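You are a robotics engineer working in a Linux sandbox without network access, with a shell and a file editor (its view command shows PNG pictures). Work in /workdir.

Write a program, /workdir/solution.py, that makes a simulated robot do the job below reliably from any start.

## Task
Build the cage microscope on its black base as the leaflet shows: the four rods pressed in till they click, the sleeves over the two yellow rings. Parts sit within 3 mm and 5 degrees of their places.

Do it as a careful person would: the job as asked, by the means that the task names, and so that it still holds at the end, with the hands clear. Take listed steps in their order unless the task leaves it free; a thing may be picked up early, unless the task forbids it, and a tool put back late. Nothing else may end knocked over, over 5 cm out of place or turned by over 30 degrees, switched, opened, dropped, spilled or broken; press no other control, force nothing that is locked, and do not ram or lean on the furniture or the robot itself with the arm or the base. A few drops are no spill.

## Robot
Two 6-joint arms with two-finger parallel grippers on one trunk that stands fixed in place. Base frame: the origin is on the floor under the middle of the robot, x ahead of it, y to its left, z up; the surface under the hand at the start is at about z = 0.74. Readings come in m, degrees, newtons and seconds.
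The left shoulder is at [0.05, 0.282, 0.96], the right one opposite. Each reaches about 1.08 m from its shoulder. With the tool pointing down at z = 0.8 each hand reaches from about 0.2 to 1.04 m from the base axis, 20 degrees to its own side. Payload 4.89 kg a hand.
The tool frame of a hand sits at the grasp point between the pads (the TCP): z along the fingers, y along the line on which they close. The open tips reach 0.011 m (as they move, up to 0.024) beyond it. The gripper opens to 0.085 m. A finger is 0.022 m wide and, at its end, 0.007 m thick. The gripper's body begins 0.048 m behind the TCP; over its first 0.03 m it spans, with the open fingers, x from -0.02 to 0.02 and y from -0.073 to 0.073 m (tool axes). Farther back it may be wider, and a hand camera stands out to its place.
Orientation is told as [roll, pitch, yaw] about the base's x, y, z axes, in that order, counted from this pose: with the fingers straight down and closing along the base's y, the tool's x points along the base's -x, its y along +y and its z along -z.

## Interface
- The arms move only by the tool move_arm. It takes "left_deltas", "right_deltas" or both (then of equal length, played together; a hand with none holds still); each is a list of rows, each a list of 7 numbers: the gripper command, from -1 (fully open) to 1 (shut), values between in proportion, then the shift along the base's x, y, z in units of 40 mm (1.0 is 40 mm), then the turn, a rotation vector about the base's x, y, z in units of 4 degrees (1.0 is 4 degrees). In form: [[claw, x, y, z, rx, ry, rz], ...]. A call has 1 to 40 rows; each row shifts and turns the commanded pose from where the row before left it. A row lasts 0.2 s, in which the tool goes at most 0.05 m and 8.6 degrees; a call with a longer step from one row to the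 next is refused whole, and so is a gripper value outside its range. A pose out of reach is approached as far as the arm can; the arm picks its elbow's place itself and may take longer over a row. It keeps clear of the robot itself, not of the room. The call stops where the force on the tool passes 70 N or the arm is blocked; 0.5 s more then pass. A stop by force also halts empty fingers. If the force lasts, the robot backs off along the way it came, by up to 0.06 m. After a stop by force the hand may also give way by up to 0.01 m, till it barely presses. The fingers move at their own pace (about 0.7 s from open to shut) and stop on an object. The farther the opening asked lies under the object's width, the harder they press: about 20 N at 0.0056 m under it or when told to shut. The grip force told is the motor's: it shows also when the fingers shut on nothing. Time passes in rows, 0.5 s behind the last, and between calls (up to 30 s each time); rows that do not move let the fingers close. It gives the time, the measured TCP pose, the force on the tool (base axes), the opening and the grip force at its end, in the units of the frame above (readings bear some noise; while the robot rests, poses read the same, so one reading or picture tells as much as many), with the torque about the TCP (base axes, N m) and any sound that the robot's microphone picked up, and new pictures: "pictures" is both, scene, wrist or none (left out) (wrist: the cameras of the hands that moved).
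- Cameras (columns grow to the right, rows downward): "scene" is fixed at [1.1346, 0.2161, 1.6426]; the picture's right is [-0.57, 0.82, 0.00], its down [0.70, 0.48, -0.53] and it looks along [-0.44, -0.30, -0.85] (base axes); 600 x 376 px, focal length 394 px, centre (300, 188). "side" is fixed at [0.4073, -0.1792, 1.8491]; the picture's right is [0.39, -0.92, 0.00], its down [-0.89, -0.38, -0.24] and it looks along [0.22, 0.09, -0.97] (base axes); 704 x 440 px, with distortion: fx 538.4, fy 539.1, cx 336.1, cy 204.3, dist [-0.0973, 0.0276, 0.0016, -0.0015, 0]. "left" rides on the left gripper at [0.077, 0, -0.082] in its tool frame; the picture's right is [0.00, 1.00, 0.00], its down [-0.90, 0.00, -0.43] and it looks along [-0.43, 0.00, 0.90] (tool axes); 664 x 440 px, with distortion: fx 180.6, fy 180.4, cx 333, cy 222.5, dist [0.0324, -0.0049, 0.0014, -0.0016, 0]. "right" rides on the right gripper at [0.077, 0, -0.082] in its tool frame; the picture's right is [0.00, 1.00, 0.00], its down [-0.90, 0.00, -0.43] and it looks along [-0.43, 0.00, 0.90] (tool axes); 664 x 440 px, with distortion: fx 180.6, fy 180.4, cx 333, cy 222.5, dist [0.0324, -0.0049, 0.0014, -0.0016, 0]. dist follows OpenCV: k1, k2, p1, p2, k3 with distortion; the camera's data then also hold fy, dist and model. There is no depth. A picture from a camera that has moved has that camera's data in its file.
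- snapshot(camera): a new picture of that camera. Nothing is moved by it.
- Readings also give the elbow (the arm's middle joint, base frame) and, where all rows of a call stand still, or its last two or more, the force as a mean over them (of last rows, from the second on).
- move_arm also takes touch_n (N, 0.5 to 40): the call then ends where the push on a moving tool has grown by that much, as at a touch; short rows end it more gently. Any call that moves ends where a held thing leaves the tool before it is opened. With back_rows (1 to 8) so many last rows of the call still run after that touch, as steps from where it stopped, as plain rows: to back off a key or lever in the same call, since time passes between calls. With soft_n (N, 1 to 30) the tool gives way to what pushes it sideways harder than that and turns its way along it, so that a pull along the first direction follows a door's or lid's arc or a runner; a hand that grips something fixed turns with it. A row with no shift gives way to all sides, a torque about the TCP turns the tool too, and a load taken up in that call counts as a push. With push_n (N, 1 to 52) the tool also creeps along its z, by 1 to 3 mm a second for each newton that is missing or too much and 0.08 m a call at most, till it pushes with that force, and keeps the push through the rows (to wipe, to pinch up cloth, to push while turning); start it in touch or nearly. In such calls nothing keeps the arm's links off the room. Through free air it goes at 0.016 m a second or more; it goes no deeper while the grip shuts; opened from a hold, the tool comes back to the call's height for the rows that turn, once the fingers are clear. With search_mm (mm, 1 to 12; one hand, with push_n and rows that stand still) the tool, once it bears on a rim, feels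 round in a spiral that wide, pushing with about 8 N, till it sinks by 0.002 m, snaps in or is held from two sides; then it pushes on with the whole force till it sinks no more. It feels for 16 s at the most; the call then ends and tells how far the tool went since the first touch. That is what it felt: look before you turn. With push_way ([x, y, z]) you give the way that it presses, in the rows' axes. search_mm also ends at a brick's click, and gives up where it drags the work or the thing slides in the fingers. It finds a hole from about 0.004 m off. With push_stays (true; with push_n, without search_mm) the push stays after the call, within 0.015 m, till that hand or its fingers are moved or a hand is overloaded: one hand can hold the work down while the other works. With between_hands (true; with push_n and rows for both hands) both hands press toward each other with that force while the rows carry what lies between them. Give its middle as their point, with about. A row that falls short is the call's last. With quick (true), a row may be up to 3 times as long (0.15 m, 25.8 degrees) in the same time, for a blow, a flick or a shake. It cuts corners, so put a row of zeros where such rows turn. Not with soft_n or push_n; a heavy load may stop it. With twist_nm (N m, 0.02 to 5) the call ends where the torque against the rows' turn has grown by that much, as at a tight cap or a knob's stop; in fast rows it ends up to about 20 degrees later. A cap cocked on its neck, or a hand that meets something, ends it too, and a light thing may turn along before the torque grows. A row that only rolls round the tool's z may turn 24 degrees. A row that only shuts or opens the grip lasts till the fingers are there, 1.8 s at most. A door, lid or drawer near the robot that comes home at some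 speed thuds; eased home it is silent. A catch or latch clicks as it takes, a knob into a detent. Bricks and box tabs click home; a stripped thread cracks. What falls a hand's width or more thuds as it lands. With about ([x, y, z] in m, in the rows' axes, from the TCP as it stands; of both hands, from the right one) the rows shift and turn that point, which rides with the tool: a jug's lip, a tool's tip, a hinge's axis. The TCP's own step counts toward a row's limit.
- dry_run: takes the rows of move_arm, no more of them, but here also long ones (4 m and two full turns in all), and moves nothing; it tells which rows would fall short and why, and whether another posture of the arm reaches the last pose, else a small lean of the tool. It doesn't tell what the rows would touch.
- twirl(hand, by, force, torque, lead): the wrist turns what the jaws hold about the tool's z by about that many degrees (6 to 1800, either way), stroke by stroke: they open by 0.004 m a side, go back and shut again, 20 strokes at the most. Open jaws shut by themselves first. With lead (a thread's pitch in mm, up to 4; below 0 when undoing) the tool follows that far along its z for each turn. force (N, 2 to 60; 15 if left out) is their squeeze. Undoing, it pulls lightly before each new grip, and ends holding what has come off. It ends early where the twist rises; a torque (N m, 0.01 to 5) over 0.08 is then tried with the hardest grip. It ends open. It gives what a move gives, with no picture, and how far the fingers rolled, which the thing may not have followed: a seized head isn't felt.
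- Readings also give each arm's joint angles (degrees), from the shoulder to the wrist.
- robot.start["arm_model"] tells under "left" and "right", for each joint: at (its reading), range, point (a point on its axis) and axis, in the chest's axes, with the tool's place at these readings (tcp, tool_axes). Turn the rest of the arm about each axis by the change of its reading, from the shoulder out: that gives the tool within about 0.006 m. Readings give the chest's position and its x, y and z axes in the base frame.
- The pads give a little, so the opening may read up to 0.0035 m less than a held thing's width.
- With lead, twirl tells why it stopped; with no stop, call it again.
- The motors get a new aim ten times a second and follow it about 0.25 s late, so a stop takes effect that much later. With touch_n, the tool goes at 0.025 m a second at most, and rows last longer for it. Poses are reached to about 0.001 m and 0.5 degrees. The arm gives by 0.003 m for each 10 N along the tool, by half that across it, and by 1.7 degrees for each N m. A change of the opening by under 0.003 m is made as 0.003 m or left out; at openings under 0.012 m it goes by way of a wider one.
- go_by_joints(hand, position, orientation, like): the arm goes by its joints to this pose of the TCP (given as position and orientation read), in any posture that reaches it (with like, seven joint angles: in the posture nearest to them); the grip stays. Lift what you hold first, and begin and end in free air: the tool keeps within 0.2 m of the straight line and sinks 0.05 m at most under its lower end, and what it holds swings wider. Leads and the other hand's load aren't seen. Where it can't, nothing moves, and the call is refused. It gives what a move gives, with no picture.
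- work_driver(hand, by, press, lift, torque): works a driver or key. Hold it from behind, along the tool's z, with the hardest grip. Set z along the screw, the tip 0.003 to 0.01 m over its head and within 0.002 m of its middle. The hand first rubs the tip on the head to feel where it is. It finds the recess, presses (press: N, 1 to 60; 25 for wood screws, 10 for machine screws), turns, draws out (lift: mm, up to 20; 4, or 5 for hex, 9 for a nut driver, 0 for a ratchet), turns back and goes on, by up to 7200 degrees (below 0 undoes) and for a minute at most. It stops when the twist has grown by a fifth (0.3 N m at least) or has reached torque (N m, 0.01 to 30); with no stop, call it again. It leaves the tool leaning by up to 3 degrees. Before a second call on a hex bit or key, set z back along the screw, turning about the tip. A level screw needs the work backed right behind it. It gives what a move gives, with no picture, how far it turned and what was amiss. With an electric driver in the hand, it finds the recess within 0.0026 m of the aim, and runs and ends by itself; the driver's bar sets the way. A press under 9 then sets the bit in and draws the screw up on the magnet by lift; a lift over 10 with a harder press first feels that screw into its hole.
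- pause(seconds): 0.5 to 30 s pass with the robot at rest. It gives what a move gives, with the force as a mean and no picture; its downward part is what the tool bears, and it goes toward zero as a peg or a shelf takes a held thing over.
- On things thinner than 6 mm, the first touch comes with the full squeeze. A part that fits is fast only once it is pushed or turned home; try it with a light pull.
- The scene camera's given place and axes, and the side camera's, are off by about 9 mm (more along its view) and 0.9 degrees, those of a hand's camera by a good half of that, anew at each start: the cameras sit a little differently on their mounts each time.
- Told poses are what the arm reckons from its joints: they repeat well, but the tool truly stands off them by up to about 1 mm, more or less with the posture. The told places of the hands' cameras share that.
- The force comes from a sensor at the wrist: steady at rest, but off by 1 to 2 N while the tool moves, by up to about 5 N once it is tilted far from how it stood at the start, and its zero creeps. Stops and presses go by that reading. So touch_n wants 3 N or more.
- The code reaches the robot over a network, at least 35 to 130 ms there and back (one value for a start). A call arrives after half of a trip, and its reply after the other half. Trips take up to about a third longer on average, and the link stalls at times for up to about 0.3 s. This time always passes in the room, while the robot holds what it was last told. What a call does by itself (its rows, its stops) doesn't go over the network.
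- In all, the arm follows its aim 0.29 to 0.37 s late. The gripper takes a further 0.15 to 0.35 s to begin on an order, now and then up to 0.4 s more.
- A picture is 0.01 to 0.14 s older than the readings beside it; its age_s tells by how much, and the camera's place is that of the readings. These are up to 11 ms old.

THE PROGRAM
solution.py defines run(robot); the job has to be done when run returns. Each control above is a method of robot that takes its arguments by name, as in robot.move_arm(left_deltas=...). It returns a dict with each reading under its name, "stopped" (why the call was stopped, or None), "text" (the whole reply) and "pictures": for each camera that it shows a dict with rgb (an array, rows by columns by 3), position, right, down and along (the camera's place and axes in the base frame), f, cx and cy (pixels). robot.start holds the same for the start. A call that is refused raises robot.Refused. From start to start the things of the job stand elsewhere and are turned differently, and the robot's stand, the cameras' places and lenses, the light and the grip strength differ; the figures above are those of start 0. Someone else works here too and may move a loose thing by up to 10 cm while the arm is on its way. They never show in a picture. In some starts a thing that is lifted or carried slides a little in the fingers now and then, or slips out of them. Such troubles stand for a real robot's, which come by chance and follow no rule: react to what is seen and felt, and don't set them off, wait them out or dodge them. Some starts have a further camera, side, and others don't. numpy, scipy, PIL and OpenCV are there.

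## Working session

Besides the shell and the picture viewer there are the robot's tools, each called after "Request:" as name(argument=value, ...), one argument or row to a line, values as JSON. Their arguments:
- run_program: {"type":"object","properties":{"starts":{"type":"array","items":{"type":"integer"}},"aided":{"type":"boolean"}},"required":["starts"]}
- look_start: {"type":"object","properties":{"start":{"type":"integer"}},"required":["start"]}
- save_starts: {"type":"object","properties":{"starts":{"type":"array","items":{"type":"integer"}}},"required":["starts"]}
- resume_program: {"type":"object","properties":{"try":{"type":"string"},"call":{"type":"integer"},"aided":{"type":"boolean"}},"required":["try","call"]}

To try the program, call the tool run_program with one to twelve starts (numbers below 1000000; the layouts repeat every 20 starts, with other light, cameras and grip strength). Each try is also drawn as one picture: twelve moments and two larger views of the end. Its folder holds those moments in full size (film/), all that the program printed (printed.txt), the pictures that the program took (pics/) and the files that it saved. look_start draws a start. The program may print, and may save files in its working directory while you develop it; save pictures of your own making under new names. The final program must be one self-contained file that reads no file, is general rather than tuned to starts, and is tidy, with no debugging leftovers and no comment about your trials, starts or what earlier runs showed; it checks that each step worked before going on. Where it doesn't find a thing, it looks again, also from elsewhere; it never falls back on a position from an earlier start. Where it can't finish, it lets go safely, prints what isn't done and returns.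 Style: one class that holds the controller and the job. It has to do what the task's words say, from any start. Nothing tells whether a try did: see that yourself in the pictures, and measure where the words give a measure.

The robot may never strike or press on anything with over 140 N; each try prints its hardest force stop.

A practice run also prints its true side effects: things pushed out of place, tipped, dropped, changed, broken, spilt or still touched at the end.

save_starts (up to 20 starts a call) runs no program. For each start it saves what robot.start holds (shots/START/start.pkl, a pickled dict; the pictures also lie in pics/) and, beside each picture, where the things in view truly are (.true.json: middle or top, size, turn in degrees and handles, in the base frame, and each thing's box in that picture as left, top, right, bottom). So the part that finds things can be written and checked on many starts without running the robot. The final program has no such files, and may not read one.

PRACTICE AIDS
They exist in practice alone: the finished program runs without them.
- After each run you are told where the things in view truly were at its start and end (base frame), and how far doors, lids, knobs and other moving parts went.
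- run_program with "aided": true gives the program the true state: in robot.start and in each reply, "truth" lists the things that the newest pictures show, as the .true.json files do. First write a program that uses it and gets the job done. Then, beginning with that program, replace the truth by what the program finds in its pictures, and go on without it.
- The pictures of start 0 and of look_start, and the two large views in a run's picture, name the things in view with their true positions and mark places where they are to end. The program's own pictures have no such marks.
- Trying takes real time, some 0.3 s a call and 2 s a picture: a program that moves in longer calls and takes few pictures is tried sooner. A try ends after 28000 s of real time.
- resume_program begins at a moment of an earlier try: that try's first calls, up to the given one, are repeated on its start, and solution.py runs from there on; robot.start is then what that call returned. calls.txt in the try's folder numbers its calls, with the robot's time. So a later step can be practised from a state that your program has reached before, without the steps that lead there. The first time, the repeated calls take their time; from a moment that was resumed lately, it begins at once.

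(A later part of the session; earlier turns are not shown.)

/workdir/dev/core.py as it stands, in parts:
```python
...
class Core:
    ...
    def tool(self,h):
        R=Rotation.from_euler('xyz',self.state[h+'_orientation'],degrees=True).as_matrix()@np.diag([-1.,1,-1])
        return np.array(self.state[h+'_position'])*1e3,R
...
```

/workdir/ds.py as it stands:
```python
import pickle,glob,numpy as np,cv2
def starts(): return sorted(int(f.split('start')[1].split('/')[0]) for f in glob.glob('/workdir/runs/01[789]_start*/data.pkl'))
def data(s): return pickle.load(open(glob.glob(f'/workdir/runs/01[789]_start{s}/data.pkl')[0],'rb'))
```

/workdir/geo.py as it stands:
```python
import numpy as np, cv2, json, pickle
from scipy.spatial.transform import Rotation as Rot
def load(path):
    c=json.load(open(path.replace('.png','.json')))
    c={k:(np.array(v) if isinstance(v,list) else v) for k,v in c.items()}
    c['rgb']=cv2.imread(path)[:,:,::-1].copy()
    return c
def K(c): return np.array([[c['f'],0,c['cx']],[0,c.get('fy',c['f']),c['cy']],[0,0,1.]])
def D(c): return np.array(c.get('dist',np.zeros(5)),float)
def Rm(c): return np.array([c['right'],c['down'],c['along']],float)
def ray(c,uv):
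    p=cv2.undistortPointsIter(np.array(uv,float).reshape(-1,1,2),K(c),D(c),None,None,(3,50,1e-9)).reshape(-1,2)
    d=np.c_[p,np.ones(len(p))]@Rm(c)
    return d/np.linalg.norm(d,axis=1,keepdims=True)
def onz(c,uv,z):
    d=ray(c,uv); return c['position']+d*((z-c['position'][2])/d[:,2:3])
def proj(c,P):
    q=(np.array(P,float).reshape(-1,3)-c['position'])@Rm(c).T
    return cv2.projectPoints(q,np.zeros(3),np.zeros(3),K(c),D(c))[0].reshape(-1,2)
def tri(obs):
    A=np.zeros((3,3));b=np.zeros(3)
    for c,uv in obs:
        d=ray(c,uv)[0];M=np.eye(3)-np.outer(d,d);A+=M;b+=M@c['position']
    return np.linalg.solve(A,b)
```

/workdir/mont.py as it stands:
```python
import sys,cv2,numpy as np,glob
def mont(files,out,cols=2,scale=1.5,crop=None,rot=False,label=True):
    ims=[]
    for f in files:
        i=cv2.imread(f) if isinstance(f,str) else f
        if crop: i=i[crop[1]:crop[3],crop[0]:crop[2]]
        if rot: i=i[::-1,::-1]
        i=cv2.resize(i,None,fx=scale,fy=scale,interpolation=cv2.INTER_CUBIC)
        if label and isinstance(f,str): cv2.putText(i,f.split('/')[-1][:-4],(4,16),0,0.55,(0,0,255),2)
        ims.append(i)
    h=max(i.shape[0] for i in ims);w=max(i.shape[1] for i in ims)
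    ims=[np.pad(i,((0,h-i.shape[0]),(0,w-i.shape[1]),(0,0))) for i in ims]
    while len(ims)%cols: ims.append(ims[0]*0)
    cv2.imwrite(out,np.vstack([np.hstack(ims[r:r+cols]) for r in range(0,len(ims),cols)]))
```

View /workdir/v/a.png

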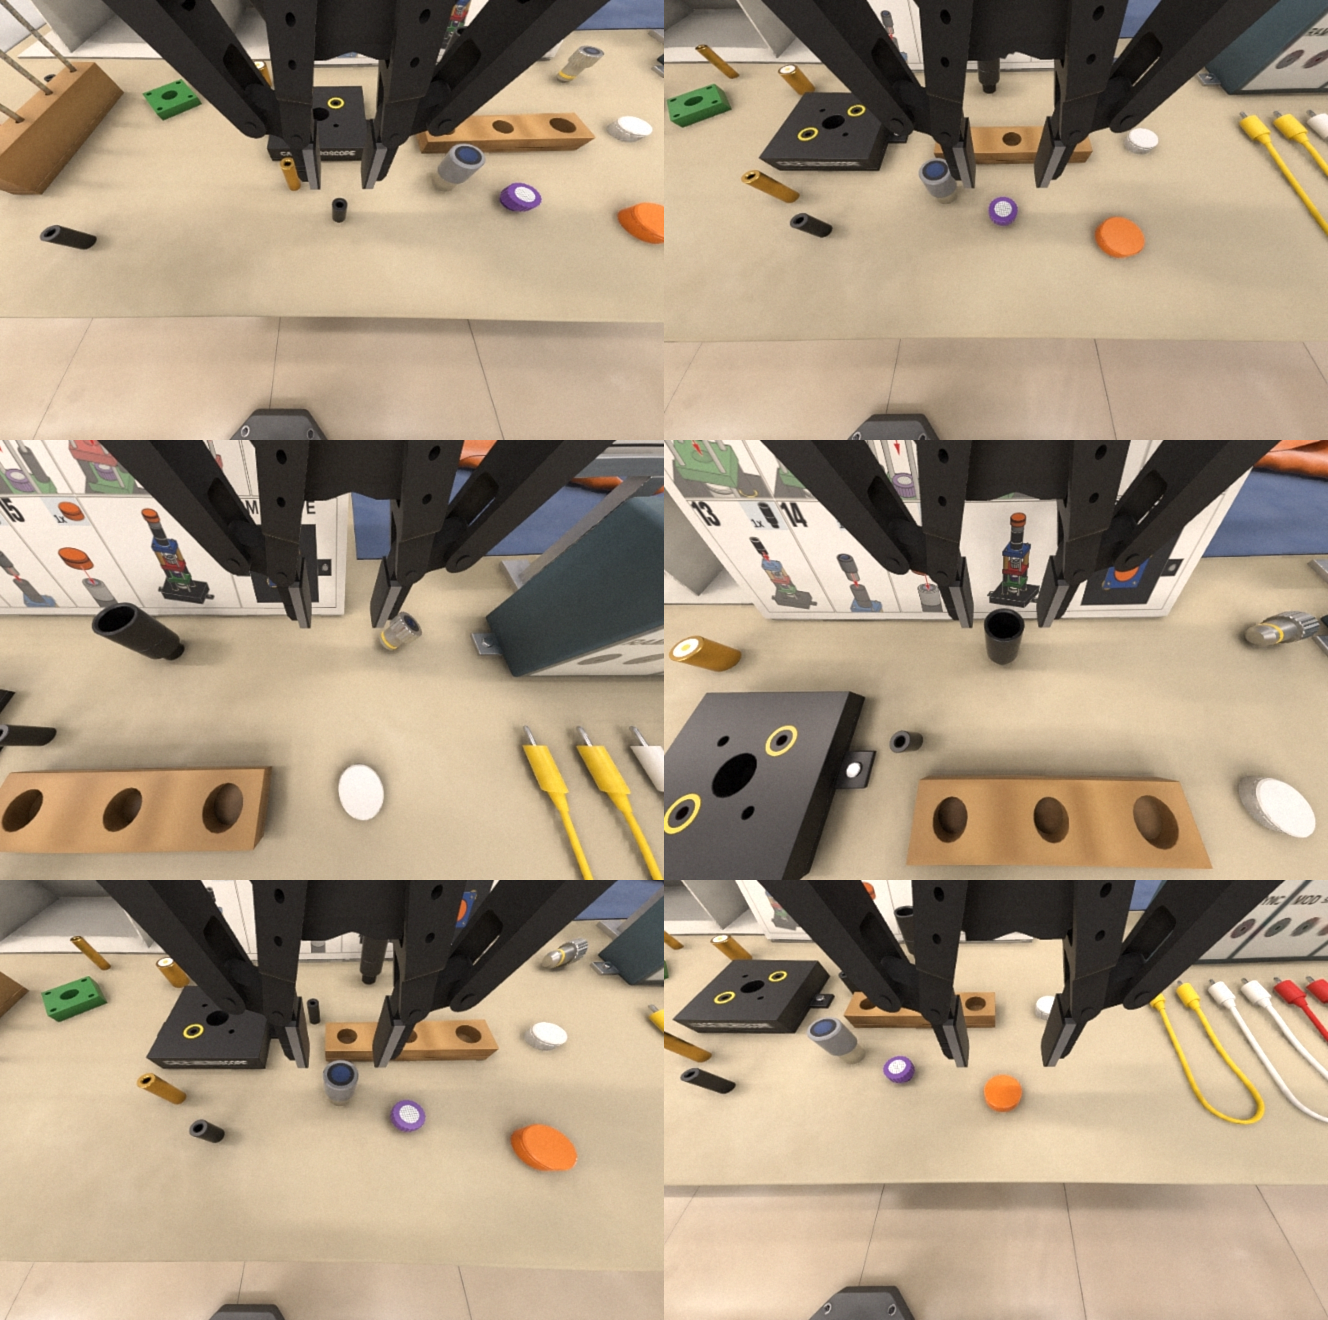

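```bash
cd /workdir; python3 -c "
from ds import *
from mont import mont
ims=[]
for S in starts():
  d=data(S); v=[s['pic']['rgb'][:,:,::-1].copy() for s in d['shots'] if s['tag']=='survey']
  ims+= [v[0][40:320,60:600],v[7][40:320,60:600]]
mont(ims,'v/a.png',4,0.7,rot=True)
"
```

```text
(no output)
```

View /workdir/v/a.png

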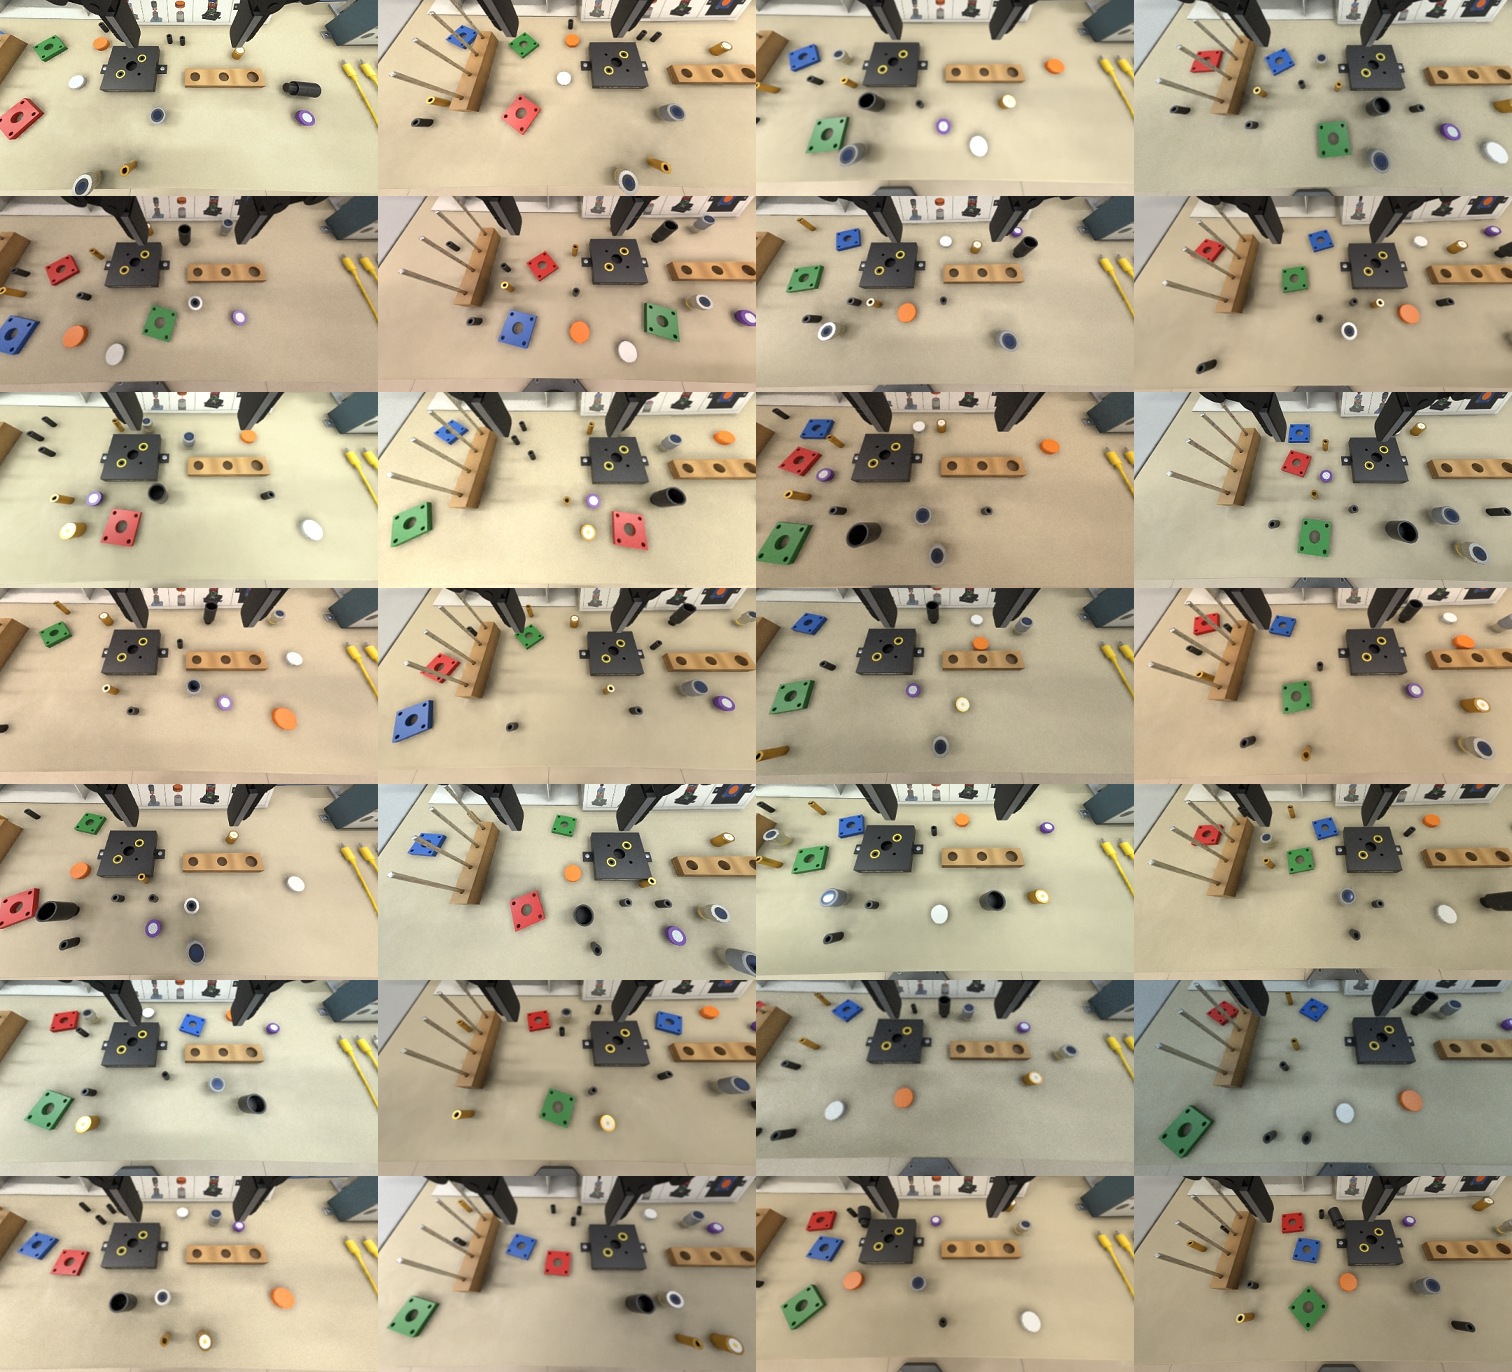

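```bash
cd /workdir; cat > z1.py <<'E'
from ds import *
from geo import *
from mont import mont
import collections
C=collections.defaultdict(list); models=set()
for S in starts():
  d=data(S)
  for s in d['shots']:
    c=s['pic']; models.add((c.get('model'),round(c['f']),c['rgb'].shape))
    if s['tag']!='close': continue
    for t in s['truth']:
      p=np.array(t['centre']); dist=np.linalg.norm(p-c['position']); uv=proj(c,p)[0]
      if dist<0.2 and 40<uv[0]<620 and 40<uv[1]<250:
        u,v=uv.astype(int); C[t['name']].append((S,dist,c['rgb'][v-35:v+35,u-35:u+35,::-1][::-1,::-1].copy()))
print(models)
ims=[]
for k in ['lamp puck','specimen cell','cage objective','cage eyepiece','draw tube','long cage sleeve','short cage sleeve','opal diffuser']:
  v=C[k]; idx=np.linspace(0,len(v)-1,9).astype(int); ims+=[v[i][2] for i in idx]
mont(ims,'v/a.png',9,2.5)
E
python3 z1.py; python3 - <<'E'
import pickle,numpy as np
for s in range(20):
    d=pickle.load(open(f'/workdir/shots/{s}/start.pkl','rb'))
    print(s,[(p.get('model'),round(p['f']),np.round(p.get('dist',[0])[:2],3).tolist()) for p in (d['pictures']['left'],d['pictures']['right'])],end=' ') if s%4==0 else 0
E
```

```text
{('radial', 181, (440, 664, 3))}
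0 [('radial', 181, [0.032, -0.005]), ('radial', 181, [0.032, -0.005])] 4 [('radial', 181, [0.032, -0.005]), ('radial', 181, [0.032, -0.005])] 8 [('radial', 181, [0.032, -0.005]), ('radial', 181, [0.032, -0.005])] 12 [('radial', 181, [0.032, -0.005]), ('radial', 181, [0.032, -0.005])] 16 [('radial', 181, [0.032, -0.005]), ('radial', 181, [0.032, -0.005])] 
```

View /workdir/v/a.png

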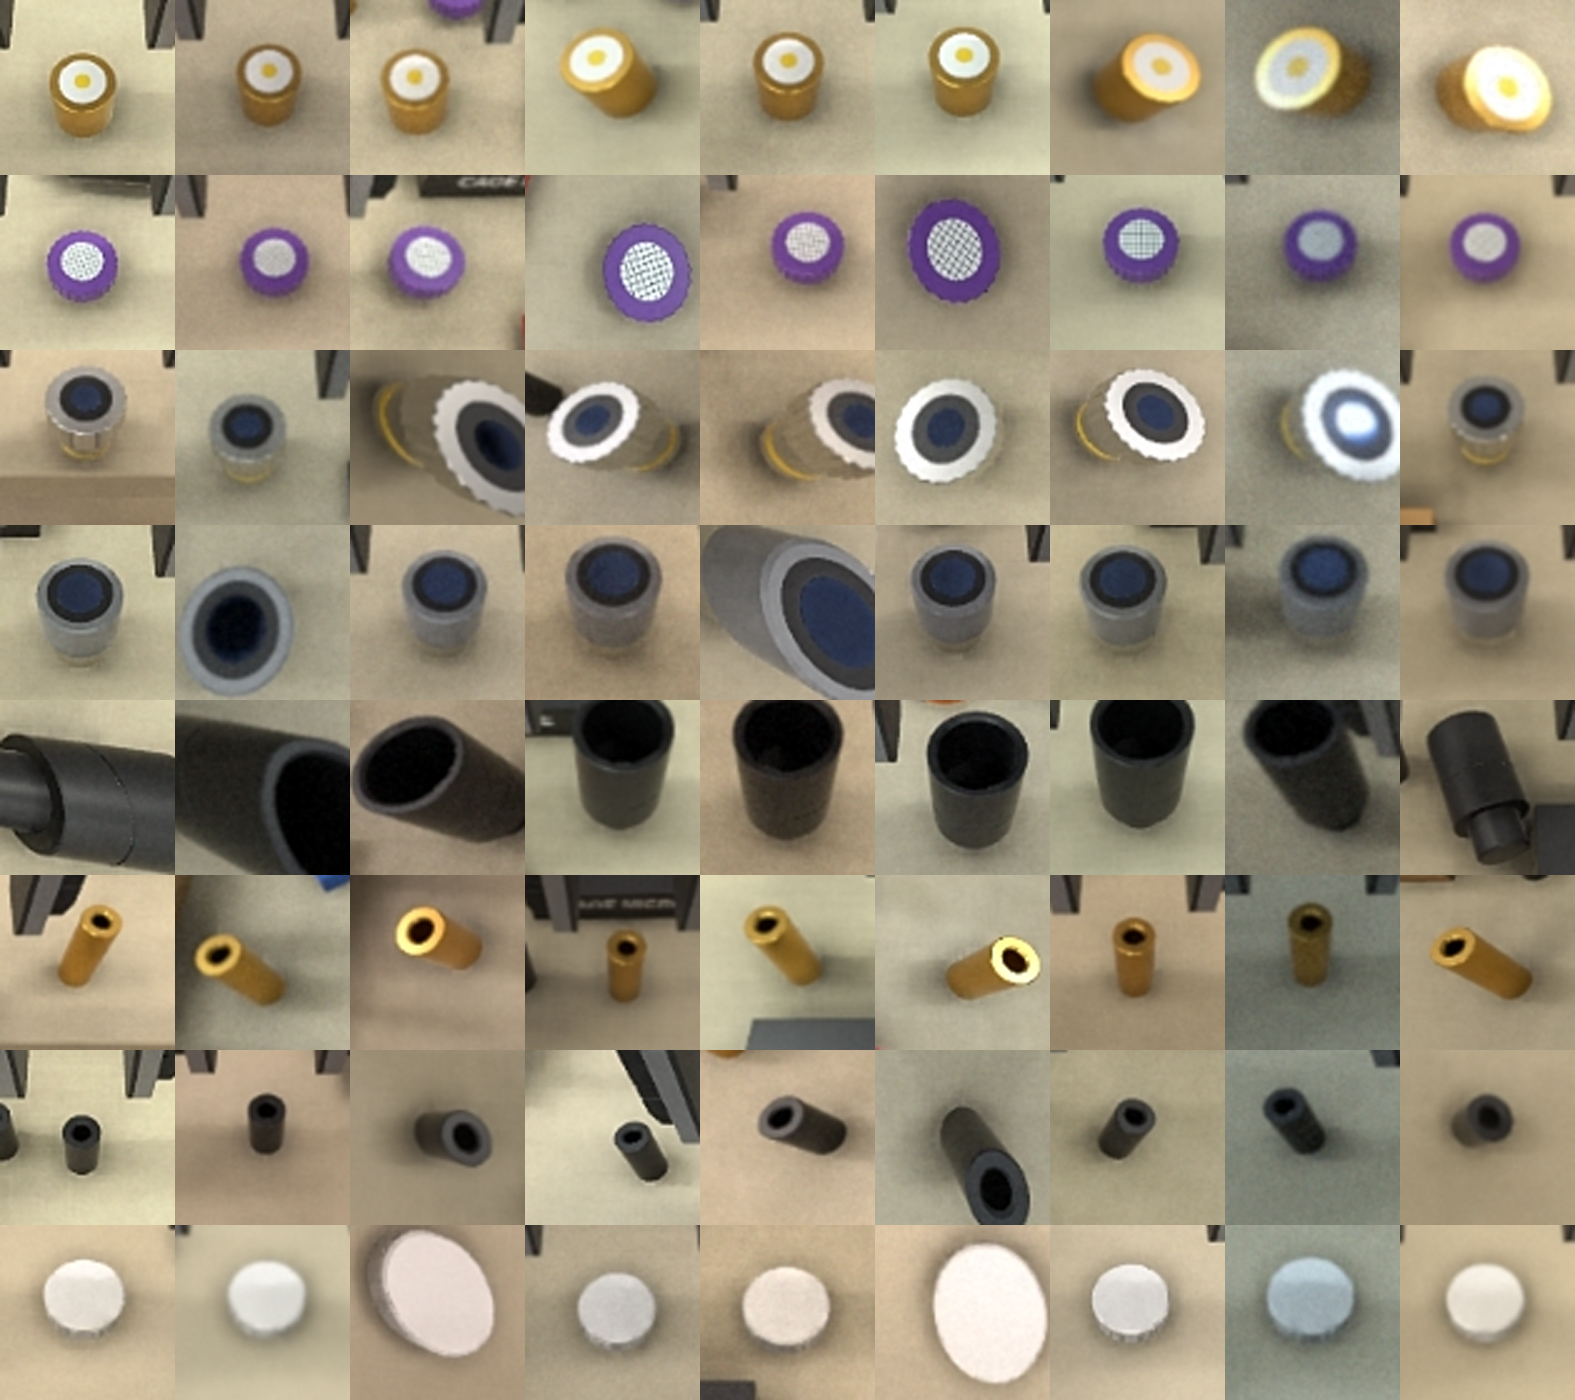

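```bash
cd /workdir; cat > dev/vis.py <<'E'
from itertools import product
from types import SimpleNamespace

import cv2
import numpy as np
from scipy.optimize import least_squares
from scipy.spatial.transform import Rotation

TABLE, DECK, ROD_TOP = 740.0, 760.0, 880.0
RINGS = np.array([[20.0, -20.0], [-20.0, 20.0]])
RING_RADIUS = 8.3


def spin(yaw, pitch=0.0):
    return Rotation.from_euler('yz', [pitch, yaw], degrees=True).as_matrix()


def tool_axes(yaw, pitch=0.0):
    return spin(yaw, pitch) * [-1, 1, -1]


def tip_reach(gap):
    """How far the finger tips stand out beyond the TCP."""
    return np.sqrt(57.5 ** 2 - (gap / 2 - 5.5) ** 2) - 33


def polygon(radius, middle=(0, 0), corners=36):
    angle = np.arange(corners) * 2 * np.pi / corners
    return np.c_[np.cos(angle), np.sin(angle)] * radius + middle


def lattice(*ranges):
    return np.stack(np.meshgrid(*ranges, indexing='ij'), -1)


def placed(points, poses):
    """Points (n, 3) carried to each pose (x, y, z, heading)."""
    poses = np.atleast_2d(poses)
    turn = np.exp(1j * np.radians(poses[:, 3:]))
    flat = (points[:, 0] + 1j * points[:, 1]) * turn
    return np.stack([flat.real, flat.imag, points[:, 2] + 0 * turn.real], -1) + poses[:, None, :3]


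def climb(score, best, span, rounds, steps=7):
    """Coarse-to-fine grid search for the pose with the highest score."""
    for _ in range(rounds):
        offsets = lattice(*(np.linspace(-s, s, steps) if s else [0] for s in span))
        trials = best + offsets.reshape(-1, len(span))
        values = score(trials)
        best, span, steps = trials[values.argmax()], np.array(span) * 2.4 / (steps - 1), 7
    return best, values.max()


def hand_solids(gap):
    """Corners of convex solids that make up a hand, in its tool frame."""
    tip, inner = tip_reach(gap), gap / 2
    sections = [
        [(11, inner, inner + 7.5, tip), (11, inner, inner + 13, tip - 6), (11, inner, inner + 13, tip - 32)],
        [(14, inner, inner + 24, tip - 30), (19.5, 5, 56 + inner * 0.45, -48)],
    ]
    solids = [[(x, side * y, z) for half, near, far, z in section for x in (-half, half) for y in (near, far)]
              for section in sections for side in (-1, 1)]
    boxes = [((-20, 20), (-73, 73), (-48, -84)), ((-57, 100), (-46, 46), (-84, -130)), ((-60, 60), (-60, 60), (-130, -300))]
    return [np.array(s, float) for s in solids + [list(product(*box)) for box in boxes]]


def project(view, points):
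    local = (points - view.origin) @ view.axes.T
    flat = local[..., :2] / np.maximum(local[..., 2:], 1.0)
    x, y = np.moveaxis(np.clip(flat, -2.2, 2.2), -1, 0)
    k1, k2, p1, p2, k3 = view.dist[:5]
    r2 = x * x + y * y
    radial = 1 + r2 * (k1 + r2 * (k2 + r2 * k3))
    bent = np.stack([x * radial + 2 * p1 * x * y + p2 * (r2 + 2 * x * x),
                     y * radial + 2 * p2 * x * y + p1 * (r2 + 2 * y * y)], -1)
    return bent * view.focal + view.centre


def sample(image, pixels):
    return cv2.remap(image, np.atleast_3d(pixels).astype(np.float32), None, cv2.INTER_LINEAR)


def mounted(view, mount):
    """The view with its camera shifted (mm) and turned (degrees) on its mount."""
    origin, axes = view.told
    turn = Rotation.from_rotvec(mount[3:], degrees=True).as_matrix()
    return SimpleNamespace(**{**vars(view), 'origin': origin + mount[:3] @ axes, 'axes': turn.T @ axes})


def make_view(picture, mount, tool, gap):
    told = np.array(picture['position']) * 1e3, np.array([picture[k] for k in ('right', 'down', 'along')])
    view = mounted(SimpleNamespace(
        told=told, focal=np.array([picture['f'], picture.get('fy', picture['f'])]),
        centre=np.array([picture['cx'], picture['cy']]), dist=np.array(picture.get('dist', np.zeros(5))),
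        rgb=np.asarray(picture['rgb'], np.float32)), mount)
    view.clear = np.ones(view.rgb.shape[:2], np.float32)
    for solid in hand_solids(gap)[:5]:
        hull = cv2.convexHull(project(view, tool[0] + solid @ tool[1].T).round().astype(np.int32))
        cv2.fillConvexPoly(view.clear, hull, 0)
    view.clear = cv2.erode(view.clear, np.ones((3, 3)))
    return view


def yellowness(view):
    return cv2.GaussianBlur(view.rgb[..., :2].min(-1) - view.rgb[..., 2], (0, 0), 1.0)


def ring_points(middles):
    return np.vstack([np.c_[polygon(r, m), np.zeros(36)] for m in middles for r in RING_RADIUS + np.array([-1, 0, 1])])


def find_rings(view, base, span):
    """Where the middles of the two yellow rings are seen, as points on the deck; None unless both show."""
    yellow = yellowness(view)
    def score(points):
        return lambda poses: sample(yellow, project(view, placed(points, poses))).mean(1)
    base, _ = climb(score(ring_points(RINGS)), base, (span, span, 0, 0), 1, steps=25)
    middles = []
    for ring in placed(np.c_[RINGS, [0, 0]], base)[0]:
        points = ring_points([(0, 0)])
        found, level = climb(score(points), np.r_[ring, 0], (3, 3, 0, 0), 5)
        pixels = project(view, placed(points[36:72], found))
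        if level < 25 or sample(yellow * view.clear, pixels).min() < 0.4 * level:
            return None
        middles.append(found[:3])
    return np.array(middles)


def calibrate(views, base):
    """The camera's mount and the base's pose that best explain the rings in all views, and the misfit in pixels."""
    rings = [(view, find_rings(view, base, 18)) for view in views]
    seen = [(view, project(view, middles)) for view, middles in rings if middles is not None]

    def misfit(x):
        middles = placed(np.c_[RINGS, [0, 0]], np.r_[x[6:8], DECK, x[8]])[0]
        return np.concatenate([(project(mounted(view, x[:6]), middles) - pixels).ravel() for view, pixels in seen] + [x[:6] / 60])

    fit = least_squares(misfit, np.r_[np.zeros(6), base[[0, 1, 3]]], loss='soft_l1', f_scale=0.3)
    return fit.x[:6], np.r_[fit.x[6:8], DECK, fit.x[8]], np.sqrt(np.mean(fit.fun ** 2)) if len(seen) >= 4 else np.inf, len(seen)
E
cat > t1.py <<'E'
import sys; sys.path.insert(0,'dev')
from vis import *
from ds import *
np.set_printoptions(precision=2,suppress=True,linewidth=200)
import pickle,time
out={}
for S in starts():
    d=data(S)
    for h in ('right','left'):
        sh=[s for s in d['shots'] if s['hand']==h and s['tag']=='cal']
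        V=[make_view(s['pic'],np.zeros(6),s['tool'],s['gap']) for s in sh]; b=np.r_[d['B'],760,0]
        t=time.time(); m,B,r,n=calibrate(V,b); t=time.time()-t
        ex=[make_view(s['pic'],np.zeros(6),s['tool'],s['gap']) for s in d['shots'] if s['hand']==h and s['tag']=='survey' and abs(s['pic']['position'][1]*1e3-b[1])<150]
        m2,B2,r2,n2=calibrate(V[:5]+ex,b)
        print(S,h[0],m,B[[0,1,3]],round(r,2),n,'|',m2-m,(B2-B)[[0,1,3]],round(r2,2),n2); out[S,h]=(m2,B2)
pickle.dump(out,open('cals.pkl','wb'))
E
python3 t1.py
```

```text
20 r [-2.92  3.68 -2.26 -0.16  0.51 -0.02] [ 764.67 -120.39    0.04] 0.1 7 | [ 0.64 -0.7  -0.04 -0.21 -0.19 -0.06] [ 0.03 -0.01 -0.02] 0.11 7
20 l [ 0.76 -5.23  1.51 -0.34 -0.33 -0.22] [ 764.62 -120.57    0.06] 0.07 5 | [ 0.51 -0.4   0.38 -0.11 -0.16  0.06] [-0.17 -0.   -0.08] 0.06 6
21 r [ 2.63 -5.98 -5.36 -0.55  0.18 -0.16] [ 665.1  -169.24    0.17] 0.13 7 | [ 0.99  0.02  0.08  0.01 -0.31 -0.03] [ 0.01  0.01 -0.05] 0.1 7
21 l [-4.09  1.63 -2.72 -0.69 -0.29  0.61] [ 663.66 -170.14   -0.26] 0.1 6 | [ 0.62 -0.5   0.18 -0.16 -0.16 -0.21] [0.02 0.06 0.16] 0.1 7
22 r [ 4.19  2.53 -7.46 -0.18  0.36  0.3 ] [ 615.26 -169.9     0.12] 0.1 7 | [ 0.91  0.57  0.05  0.17 -0.29 -0.01] [ 0.    0.01 -0.1 ] 0.09 7
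22 l [ 1.55 -3.17 -3.94  0.36 -0.05 -0.4 ] [ 614.33 -170.56   -0.06] 0.08 7 | [-0.3  -0.13  0.01 -0.03  0.09  0.03] [ 0.02 -0.01  0.01] 0.07 7
23 r [ 3.53 -0.85 -4.78 -0.58  0.02  0.15] [ 615.78 -119.72    0.02] 0.18 7 | [-0.78  1.29  0.08  0.39  0.23  0.11] [-0.03  0.02 -0.  ] 0.1 7
23 l [ 5.79  1.82 -6.78 -0.37  0.07  0.3 ] [ 614.34 -120.48    0.04] 0.07 7 | [-0.84  0.26  0.11  0.08  0.22  0.21] [ 0.    0.03 -0.11] 0.08 7
24 r [ 3.29 -3.98  4.68 -0.17 -0.03  0.2 ] [715.2  -20.43   0.17] 0.12 7 | [ 0.72  0.3   0.13  0.1  -0.22 -0.13] [-0.01 -0.    0.05] 0.08 7
24 l [-5.35  2.45  2.55 -0.08 -0.05  0.16] [714.51 -19.89   0.02] 0.13 7 | [-0.21 -0.64  0.08 -0.2   0.07 -0.01] [-0.    0.01  0.05] 0.1 7
25 r [ 0.35 -0.29 14.16 -0.06  0.02  0.34] [ 614.93 -119.7    -0.01] 0.11 7 | [ 0.42 -0.55 -0.04 -0.19 -0.14 -0.06] [0.   0.   0.03] 0.1 7
25 l [ 7.89  4.07 -4.83 -0.39  0.67  0.2 ] [ 614.33 -120.96    0.01] 0.11 7 | [ 0.28  0.71 -0.05  0.21 -0.09  0.01] [ 0.01  0.   -0.03] 0.09 7
26 r [ 5.28 -4.11  2.18 -0.41  0.89  0.4 ] [ 764.71 -169.69   -0.06] 0.13 7 | [ 0.69  0.21  0.01  0.06 -0.21 -0.16] [-0.02  0.03  0.09] 0.07 7
26 l [ 3.32 -0.3  -9.1  -0.3   0.06  0.14] [ 765.02 -169.81   -0.12] 0.11 5 | [-0.84 -0.06 -0.15 -0.04  0.26 -0.39] [0.48 0.5  0.47] 0.06 5
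27 r [ 2.98 -3.09  6.31 -0.55 -0.3  -0.1 ] [ 765.19 -169.16    0.11] 0.12 7 | [-0.25 -0.25  0.01 -0.08  0.07  0.06] [-0.   -0.01 -0.02] 0.07 7
27 l [-1.66 -1.41  5.86 -0.34  0.35  1.09] [ 764.06 -171.6    -0.11] 0.07 4 | [ 0.6   0.07  0.59  0.01 -0.17 -0.35] [0.19 0.48 0.31] 0.07 4
28 r [-3.49 -2.35 -3.23 -0.2   0.17  0.27] [715.25 -20.78  -0.02] 0.13 7 | [ 0.13  0.29  0.07  0.09 -0.02 -0.12] [-0.01 -0.02  0.07] 0.07 7
28 l [ 3.81  3.89  1.92  0.08  0.42 -0.11] [714.61 -19.8   -0.13] 0.07 7 | [ 0.76 -0.27 -0.   -0.08 -0.22 -0.15] [ 0.01 -0.01  0.05] 0.06 7
29 r [ 3.96 -5.63  6.64 -0.39 -0.42 -0.12] [614.62 -19.88  -0.06] 0.12 7 | [-0.31  0.15  0.05  0.05  0.11 -0.02] [-0.01 -0.01  0.09] 0.11 7
29 l [-3.35 -2.21 -2.06 -0.28 -0.03  0.49] [614.68 -20.48   0.02] 0.1 7 | [ 0.57  0.15 -0.05  0.04 -0.18 -0.07] [0. 0. 0.] 0.07 7
30 r [-0.36 -0.93 -2.56 -0.84 -0.03  0.13] [ 664.41 -170.24   -0.1 ] 0.16 7 | [ 0.49  0.69 -0.01  0.2  -0.14 -0.09] [0.01 0.02 0.04] 0.08 7
30 l [-0.55 -2.41  0.58 -0.56  0.67  0.06] [ 665.15 -170.91    0.07] 0.06 6 | [ 0.47  0.27 -0.05  0.08 -0.14 -0.03] [-0.   -0.01 -0.02] 0.06 7
31 r [ 3.7  -4.88  2.79 -0.58  0.23 -0.2 ] [615.01  29.86  -0.07] 0.16 7 | [ 0.96 -0.24  0.12 -0.07 -0.28 -0.18] [0.02 0.02 0.08] 0.09 7
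31 l [-0.64 -2.85 13.17 -0.08  0.13 -0.01] [615.57  29.63   0.12] 0.11 7 | [ 0.52  0.51 -0.04  0.16 -0.19  0.02] [-0.01 -0.01 -0.06] 0.12 7
32 r [-0.54  1.21 -0.57 -0.35  0.61  0.39] [714.67 -69.48  -0.07] 0.16 7 | [ 1.13 -1.27  0.03 -0.39 -0.34 -0.16] [ 0.03 -0.03  0.04] 0.11 7
32 l [-5.07  3.72 -5.67 -0.39  0.45 -0.29] [714.79 -70.79  -0.05] 0.08 6 | [ 1.08 -0.17 -0.16 -0.07 -0.32 -0.09] [ 0.01 -0.02 -0.  ] 0.1 7
34 r [-1.47 -3.63 -3.96 -0.39  0.58  0.38] [665.36 -20.05  -0.12] 0.31 7 | [ 0.53  0.01 -0.   -0.   -0.16 -0.11] [0.01 0.02 0.06] 0.1 7
34 l [-2.73 -0.72 -2.86 -0.93  0.22  0.52] [665.23 -20.95   0.03] 0.14 7 | [ 0.13  1.15  0.04  0.35 -0.04 -0.03] [-0.01  0.03  0.02] 0.13 7
```

```bash
cd /workdir; python3 - <<'E'
import re
s=open('dev/vis.py').read()
s+='''

def add_tint(view, base):
    """Gives the view its colours as ratios to the table's colour round about."""
    spots = lattice(np.arange(-200, 130, 8), np.arange(-420, 440, 8), [TABLE - DECK])[:, :, 0] + base[:3]
    pixels = project(view, spots)
    rgb = view.rgb + 6
    table = np.median(sample(rgb, pixels)[sample(view.clear, pixels) > 0.99], axis=0)
    small = cv2.resize(rgb, None, fx=0.25, fy=0.25, interpolation=cv2.INTER_AREA)
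    level = (small / table).mean(-1, keepdims=True)
    plain = (np.abs(small / table / level - 1).max(-1, keepdims=True) < 0.06) & (np.abs(np.log(level)) < 0.3)
    weight = cv2.GaussianBlur(plain.astype(np.float32), (0, 0), 8)[..., None]
    light = (cv2.GaussianBlur(small * plain, (0, 0), 8) + 0.02 * table) / (weight + 0.02)
    ratio = rgb / cv2.resize(light, rgb.shape[1::-1])
    level = ratio.mean(-1)
    red, green, blue = np.moveaxis(ratio, -1, 0) / (level + 0.1)
    view.tint = np.dstack([np.log(level), red - green, blue - (red + green) / 2]).astype(np.float32)
    return view
'''
open('dev/vis.py','w').write(s)
E
cat >> ds.py <<'E'
import sys; sys.path.insert(0,'/workdir/dev')
np.set_printoptions(precision=2,suppress=True,linewidth=200)
def views(S,tags=None):
    import vis
    cals=pickle.load(open('/workdir/cals.pkl','rb')); out=[]
    for s in data(S)['shots']:
        if tags and s['tag'] not in tags: continue
        m,B=cals[S,s['hand']]; v=vis.add_tint(vis.make_view(s['pic'],m,s['tool'],s['gap']),B)
        v.truth=s['truth']; v.tag=s['tag']; v.hand=s['hand']; v.base=B; v.tool=s['tool']; out.append(v)
    return out
E
cat > t2.py <<'E'
from ds import *
from vis import *
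from mont import mont
import collections
P={'lamp puck':[('white',6,26,0),('brassrim',10.8,26,0),('brass',12,13,1)],'opal diffuser':[('white',8,11,0),('side',15.2,5,1)],'short cage sleeve':[('top',5.2,25,0),('side',7,12,1)],
'long cage sleeve':[('top',5.2,35,0),('side',7,17,1),('bore',1,35,0)],'green cage plate':[('top',18,10,0)],'red cage plate':[('top',18,10,0)],'blue cage plate':[('top',18,10,0)],
'specimen cell':[('top',11,15,0),('grid',4,15,0),('side',13.5,10,1)],'cage objective':[('ring',11,33,0),('blk',6.8,33,0),('lens',2,33,0),('side',13.2,26,1),('barrel',10,12,1)],'draw tube':[('side',14.8,34,1),('bore',6,54,0),('top',13.3,54,0)],
'cage eyepiece':[('ring',12.4,40,0),('blk',9,40,0),('lens',3,40,0),('side',14.2,29,1),('barrel',11.5,6,1)],'eyepiece cover':[('top',10,12,0),('side',17.6,6,1)]}
D=collections.defaultdict(list); ims=[]
for S in starts():
  V=views(S,('survey','close','rack'))
  if S in (20,25,31,24):
    for v in (V[0],V[-1]):
      im=v.rgb.copy(); im[v.clear<.5]+=[70,0,0]; ims.append(np.clip(im,0,255).astype(np.uint8)[::-1,::-1,::-1][:300,100:560])
  for v in V:
    for t in v.truth:
      c=np.array(t['centre'])*1e3
      if t['tilt']>3 or np.linalg.norm(c-v.origin)>330: continue
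      for n,r,z,side in P[t['name']]:
        ring=polygon(1,corners=12); p=np.c_[c[:2]+ring*r,np.full(12,740+z)]
        if side:
          d=v.origin-p; p=p[(d[:,:2]*ring).sum(1)/np.linalg.norm(d,axis=1)>0.3]
        if not len(p): continue
        px=project(v,p)[None]; ok=sample(v.clear,px)[0]>.99
        D[t['name']+' '+n]+=list(sample(v.tint,px)[0][ok])
    for n,p in (('rack top',lattice(np.arange(-90,60,9),[290,310],[19])),('stand',lattice([-35,-5],np.arange(-270,-130,9),[2])),('base',lattice([-45,45],np.arange(-45,45,9),[0])),('table',lattice(np.arange(-190,100,30),np.arange(-400,400,60),[-20]))):
      p=p.reshape(-1,3)+v.base[:3]; p=p[np.linalg.norm(p-v.origin,axis=1)<330]
      if len(p): px=project(v,p)[None]; ok=sample(v.clear,px)[0]>.99; D[n]+=list(sample(v.tint,px)[0][ok])
for k in sorted(D):
  q=np.percentile(D[k],[5,50,95],axis=0); print(f'{k:28s}',len(D[k]),'L',q[:,0],'a',q[:,1],'b',q[:,2])
pickle.dump(dict(D),open('cols.pkl','wb'))
mont(ims,'v/a.png',3,1)
E
python3 t2.py
```

```text
base                         2173 L [-1.   -0.69 -0.43] a [-0.06 -0.04 -0.02] b [0.14 0.16 0.18]
blue cage plate top          981 L [-0.41 -0.28 -0.01] a [-0.33 -0.26 -0.16] b [0.56 0.81 0.95]
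cage eyepiece barrel         321 L [-0.69 -0.47 -0.33] a [-0.01  0.01  0.03] b [-0.07 -0.04 -0.01]
cage eyepiece blk            1031 L [-1.3  -0.85 -0.42] a [-0.09 -0.06 -0.03] b [0.15 0.2  0.31]
cage eyepiece lens           1040 L [-1.18 -0.87 -0.5 ] a [-0.18 -0.15 -0.1 ] b [0.37 0.53 0.59]
cage eyepiece ring           1031 L [-0.45 -0.11  0.  ] a [-0.06 -0.05 -0.03] b [0.11 0.17 0.19]
cage eyepiece side           302 L [-0.69 -0.52 -0.36] a [-0.04 -0.03 -0.01] b [0.05 0.11 0.14]
cage objective barrel        251 L [-0.61 -0.37 -0.22] a [0.01 0.03 0.06] b [-0.22 -0.12 -0.03]
cage objective blk           922 L [-1.31 -0.84 -0.33] a [-0.08 -0.05 -0.02] b [0.13 0.17 0.27]
cage objective lens          927 L [-1.66 -0.9  -0.48] a [-0.17 -0.14 -0.1 ] b [0.39 0.5  0.57]
cage objective ring          922 L [-0.27  0.04  0.51] a [-0.06 -0.05 -0.03] b [0.11 0.15 0.2 ]
cage objective side          236 L [-0.64 -0.34 -0.22] a [-0.01  0.01  0.03] b [-0.07 -0.04 -0.01]
draw tube bore               904 L [-3.2  -2.72 -1.66] a [-0.07 -0.02  0.03] b [0.03 0.09 0.15]
draw tube side               266 L [-1.45 -1.24 -0.95] a [-0.02  0.    0.03] b [-0.04  0.    0.04]
draw tube top                885 L [-1.51 -0.9  -0.5 ] a [-0.06 -0.03  0.01] b [0.03 0.12 0.17]
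eyepiece cover side          245 L [-0.84 -0.61 -0.44] a [0.42 0.58 0.64] b [-0.78 -0.67 -0.46]
eyepiece cover top           1019 L [-0.38 -0.19 -0.  ] a [0.32 0.49 0.6 ] b [-0.74 -0.6  -0.33]
green cage plate top         981 L [-0.67 -0.46 -0.18] a [-0.62 -0.51 -0.32] b [-0.12 -0.06  0.04]
lamp puck brass              244 L [-0.81 -0.65 -0.52] a [0.17 0.24 0.28] b [-0.65 -0.53 -0.35]
lamp puck brassrim           968 L [-0.54 -0.23  0.28] a [-0.04  0.11  0.19] b [-0.47 -0.26  0.06]
lamp puck white              969 L [0.19 0.31 0.42] a [-0.07 -0.05 -0.02] b [0.1  0.15 0.2 ]
long cage sleeve bore        2184 L [-2.85 -1.94 -0.89] a [0.15 0.32 0.5 ] b [-0.72 -0.49 -0.15]
long cage sleeve side        595 L [-0.83 -0.62 -0.4 ] a [0.12 0.24 0.29] b [-0.66 -0.53 -0.24]
long cage sleeve top         2193 L [-0.7  -0.24  0.31] a [-0.04  0.14  0.2 ] b [-0.49 -0.38 -0.08]
opal diffuser side           230 L [-0.55 -0.31 -0.08] a [-0.04 -0.02 -0.  ] b [0.03 0.08 0.11]
opal diffuser white          973 L [0.19 0.31 0.44] a [-0.07 -0.05 -0.03] b [0.14 0.16 0.19]
rack top                     3739 L [-0.44 -0.18 -0.06] a [0.06 0.14 0.17] b [-0.27 -0.22 -0.1 ]
red cage plate top           1092 L [-0.57 -0.39 -0.1 ] a [0.44 0.8  1.07] b [-0.5  -0.33 -0.12]
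short cage sleeve side       1108 L [-1.53 -1.31 -0.53] a [-0.01  0.01  0.04] b [-0.08 -0.03  0.02]
short cage sleeve top        4019 L [-1.21 -0.81 -0.41] a [-0.05 -0.03  0.  ] b [0.01 0.11 0.16]
specimen cell grid           1188 L [0.1  0.23 0.33] a [-0.08 -0.07 -0.05] b [0.17 0.19 0.2 ]
specimen cell side           296 L [-0.9  -0.71 -0.5 ] a [0.1  0.18 0.23] b [0.25 0.42 0.54]
specimen cell top            1181 L [-0.49 -0.31 -0.09] a [0.07 0.17 0.21] b [0.37 0.54 0.62]
stand                        3524 L [-1.08 -0.19 -0.01] a [0.   0.13 0.21] b [-0.34 -0.21 -0.  ]
table                        12177 L [-0.84 -0.01  0.06] a [-0.05 -0.    0.17] b [-0.27 -0.    0.16]
```

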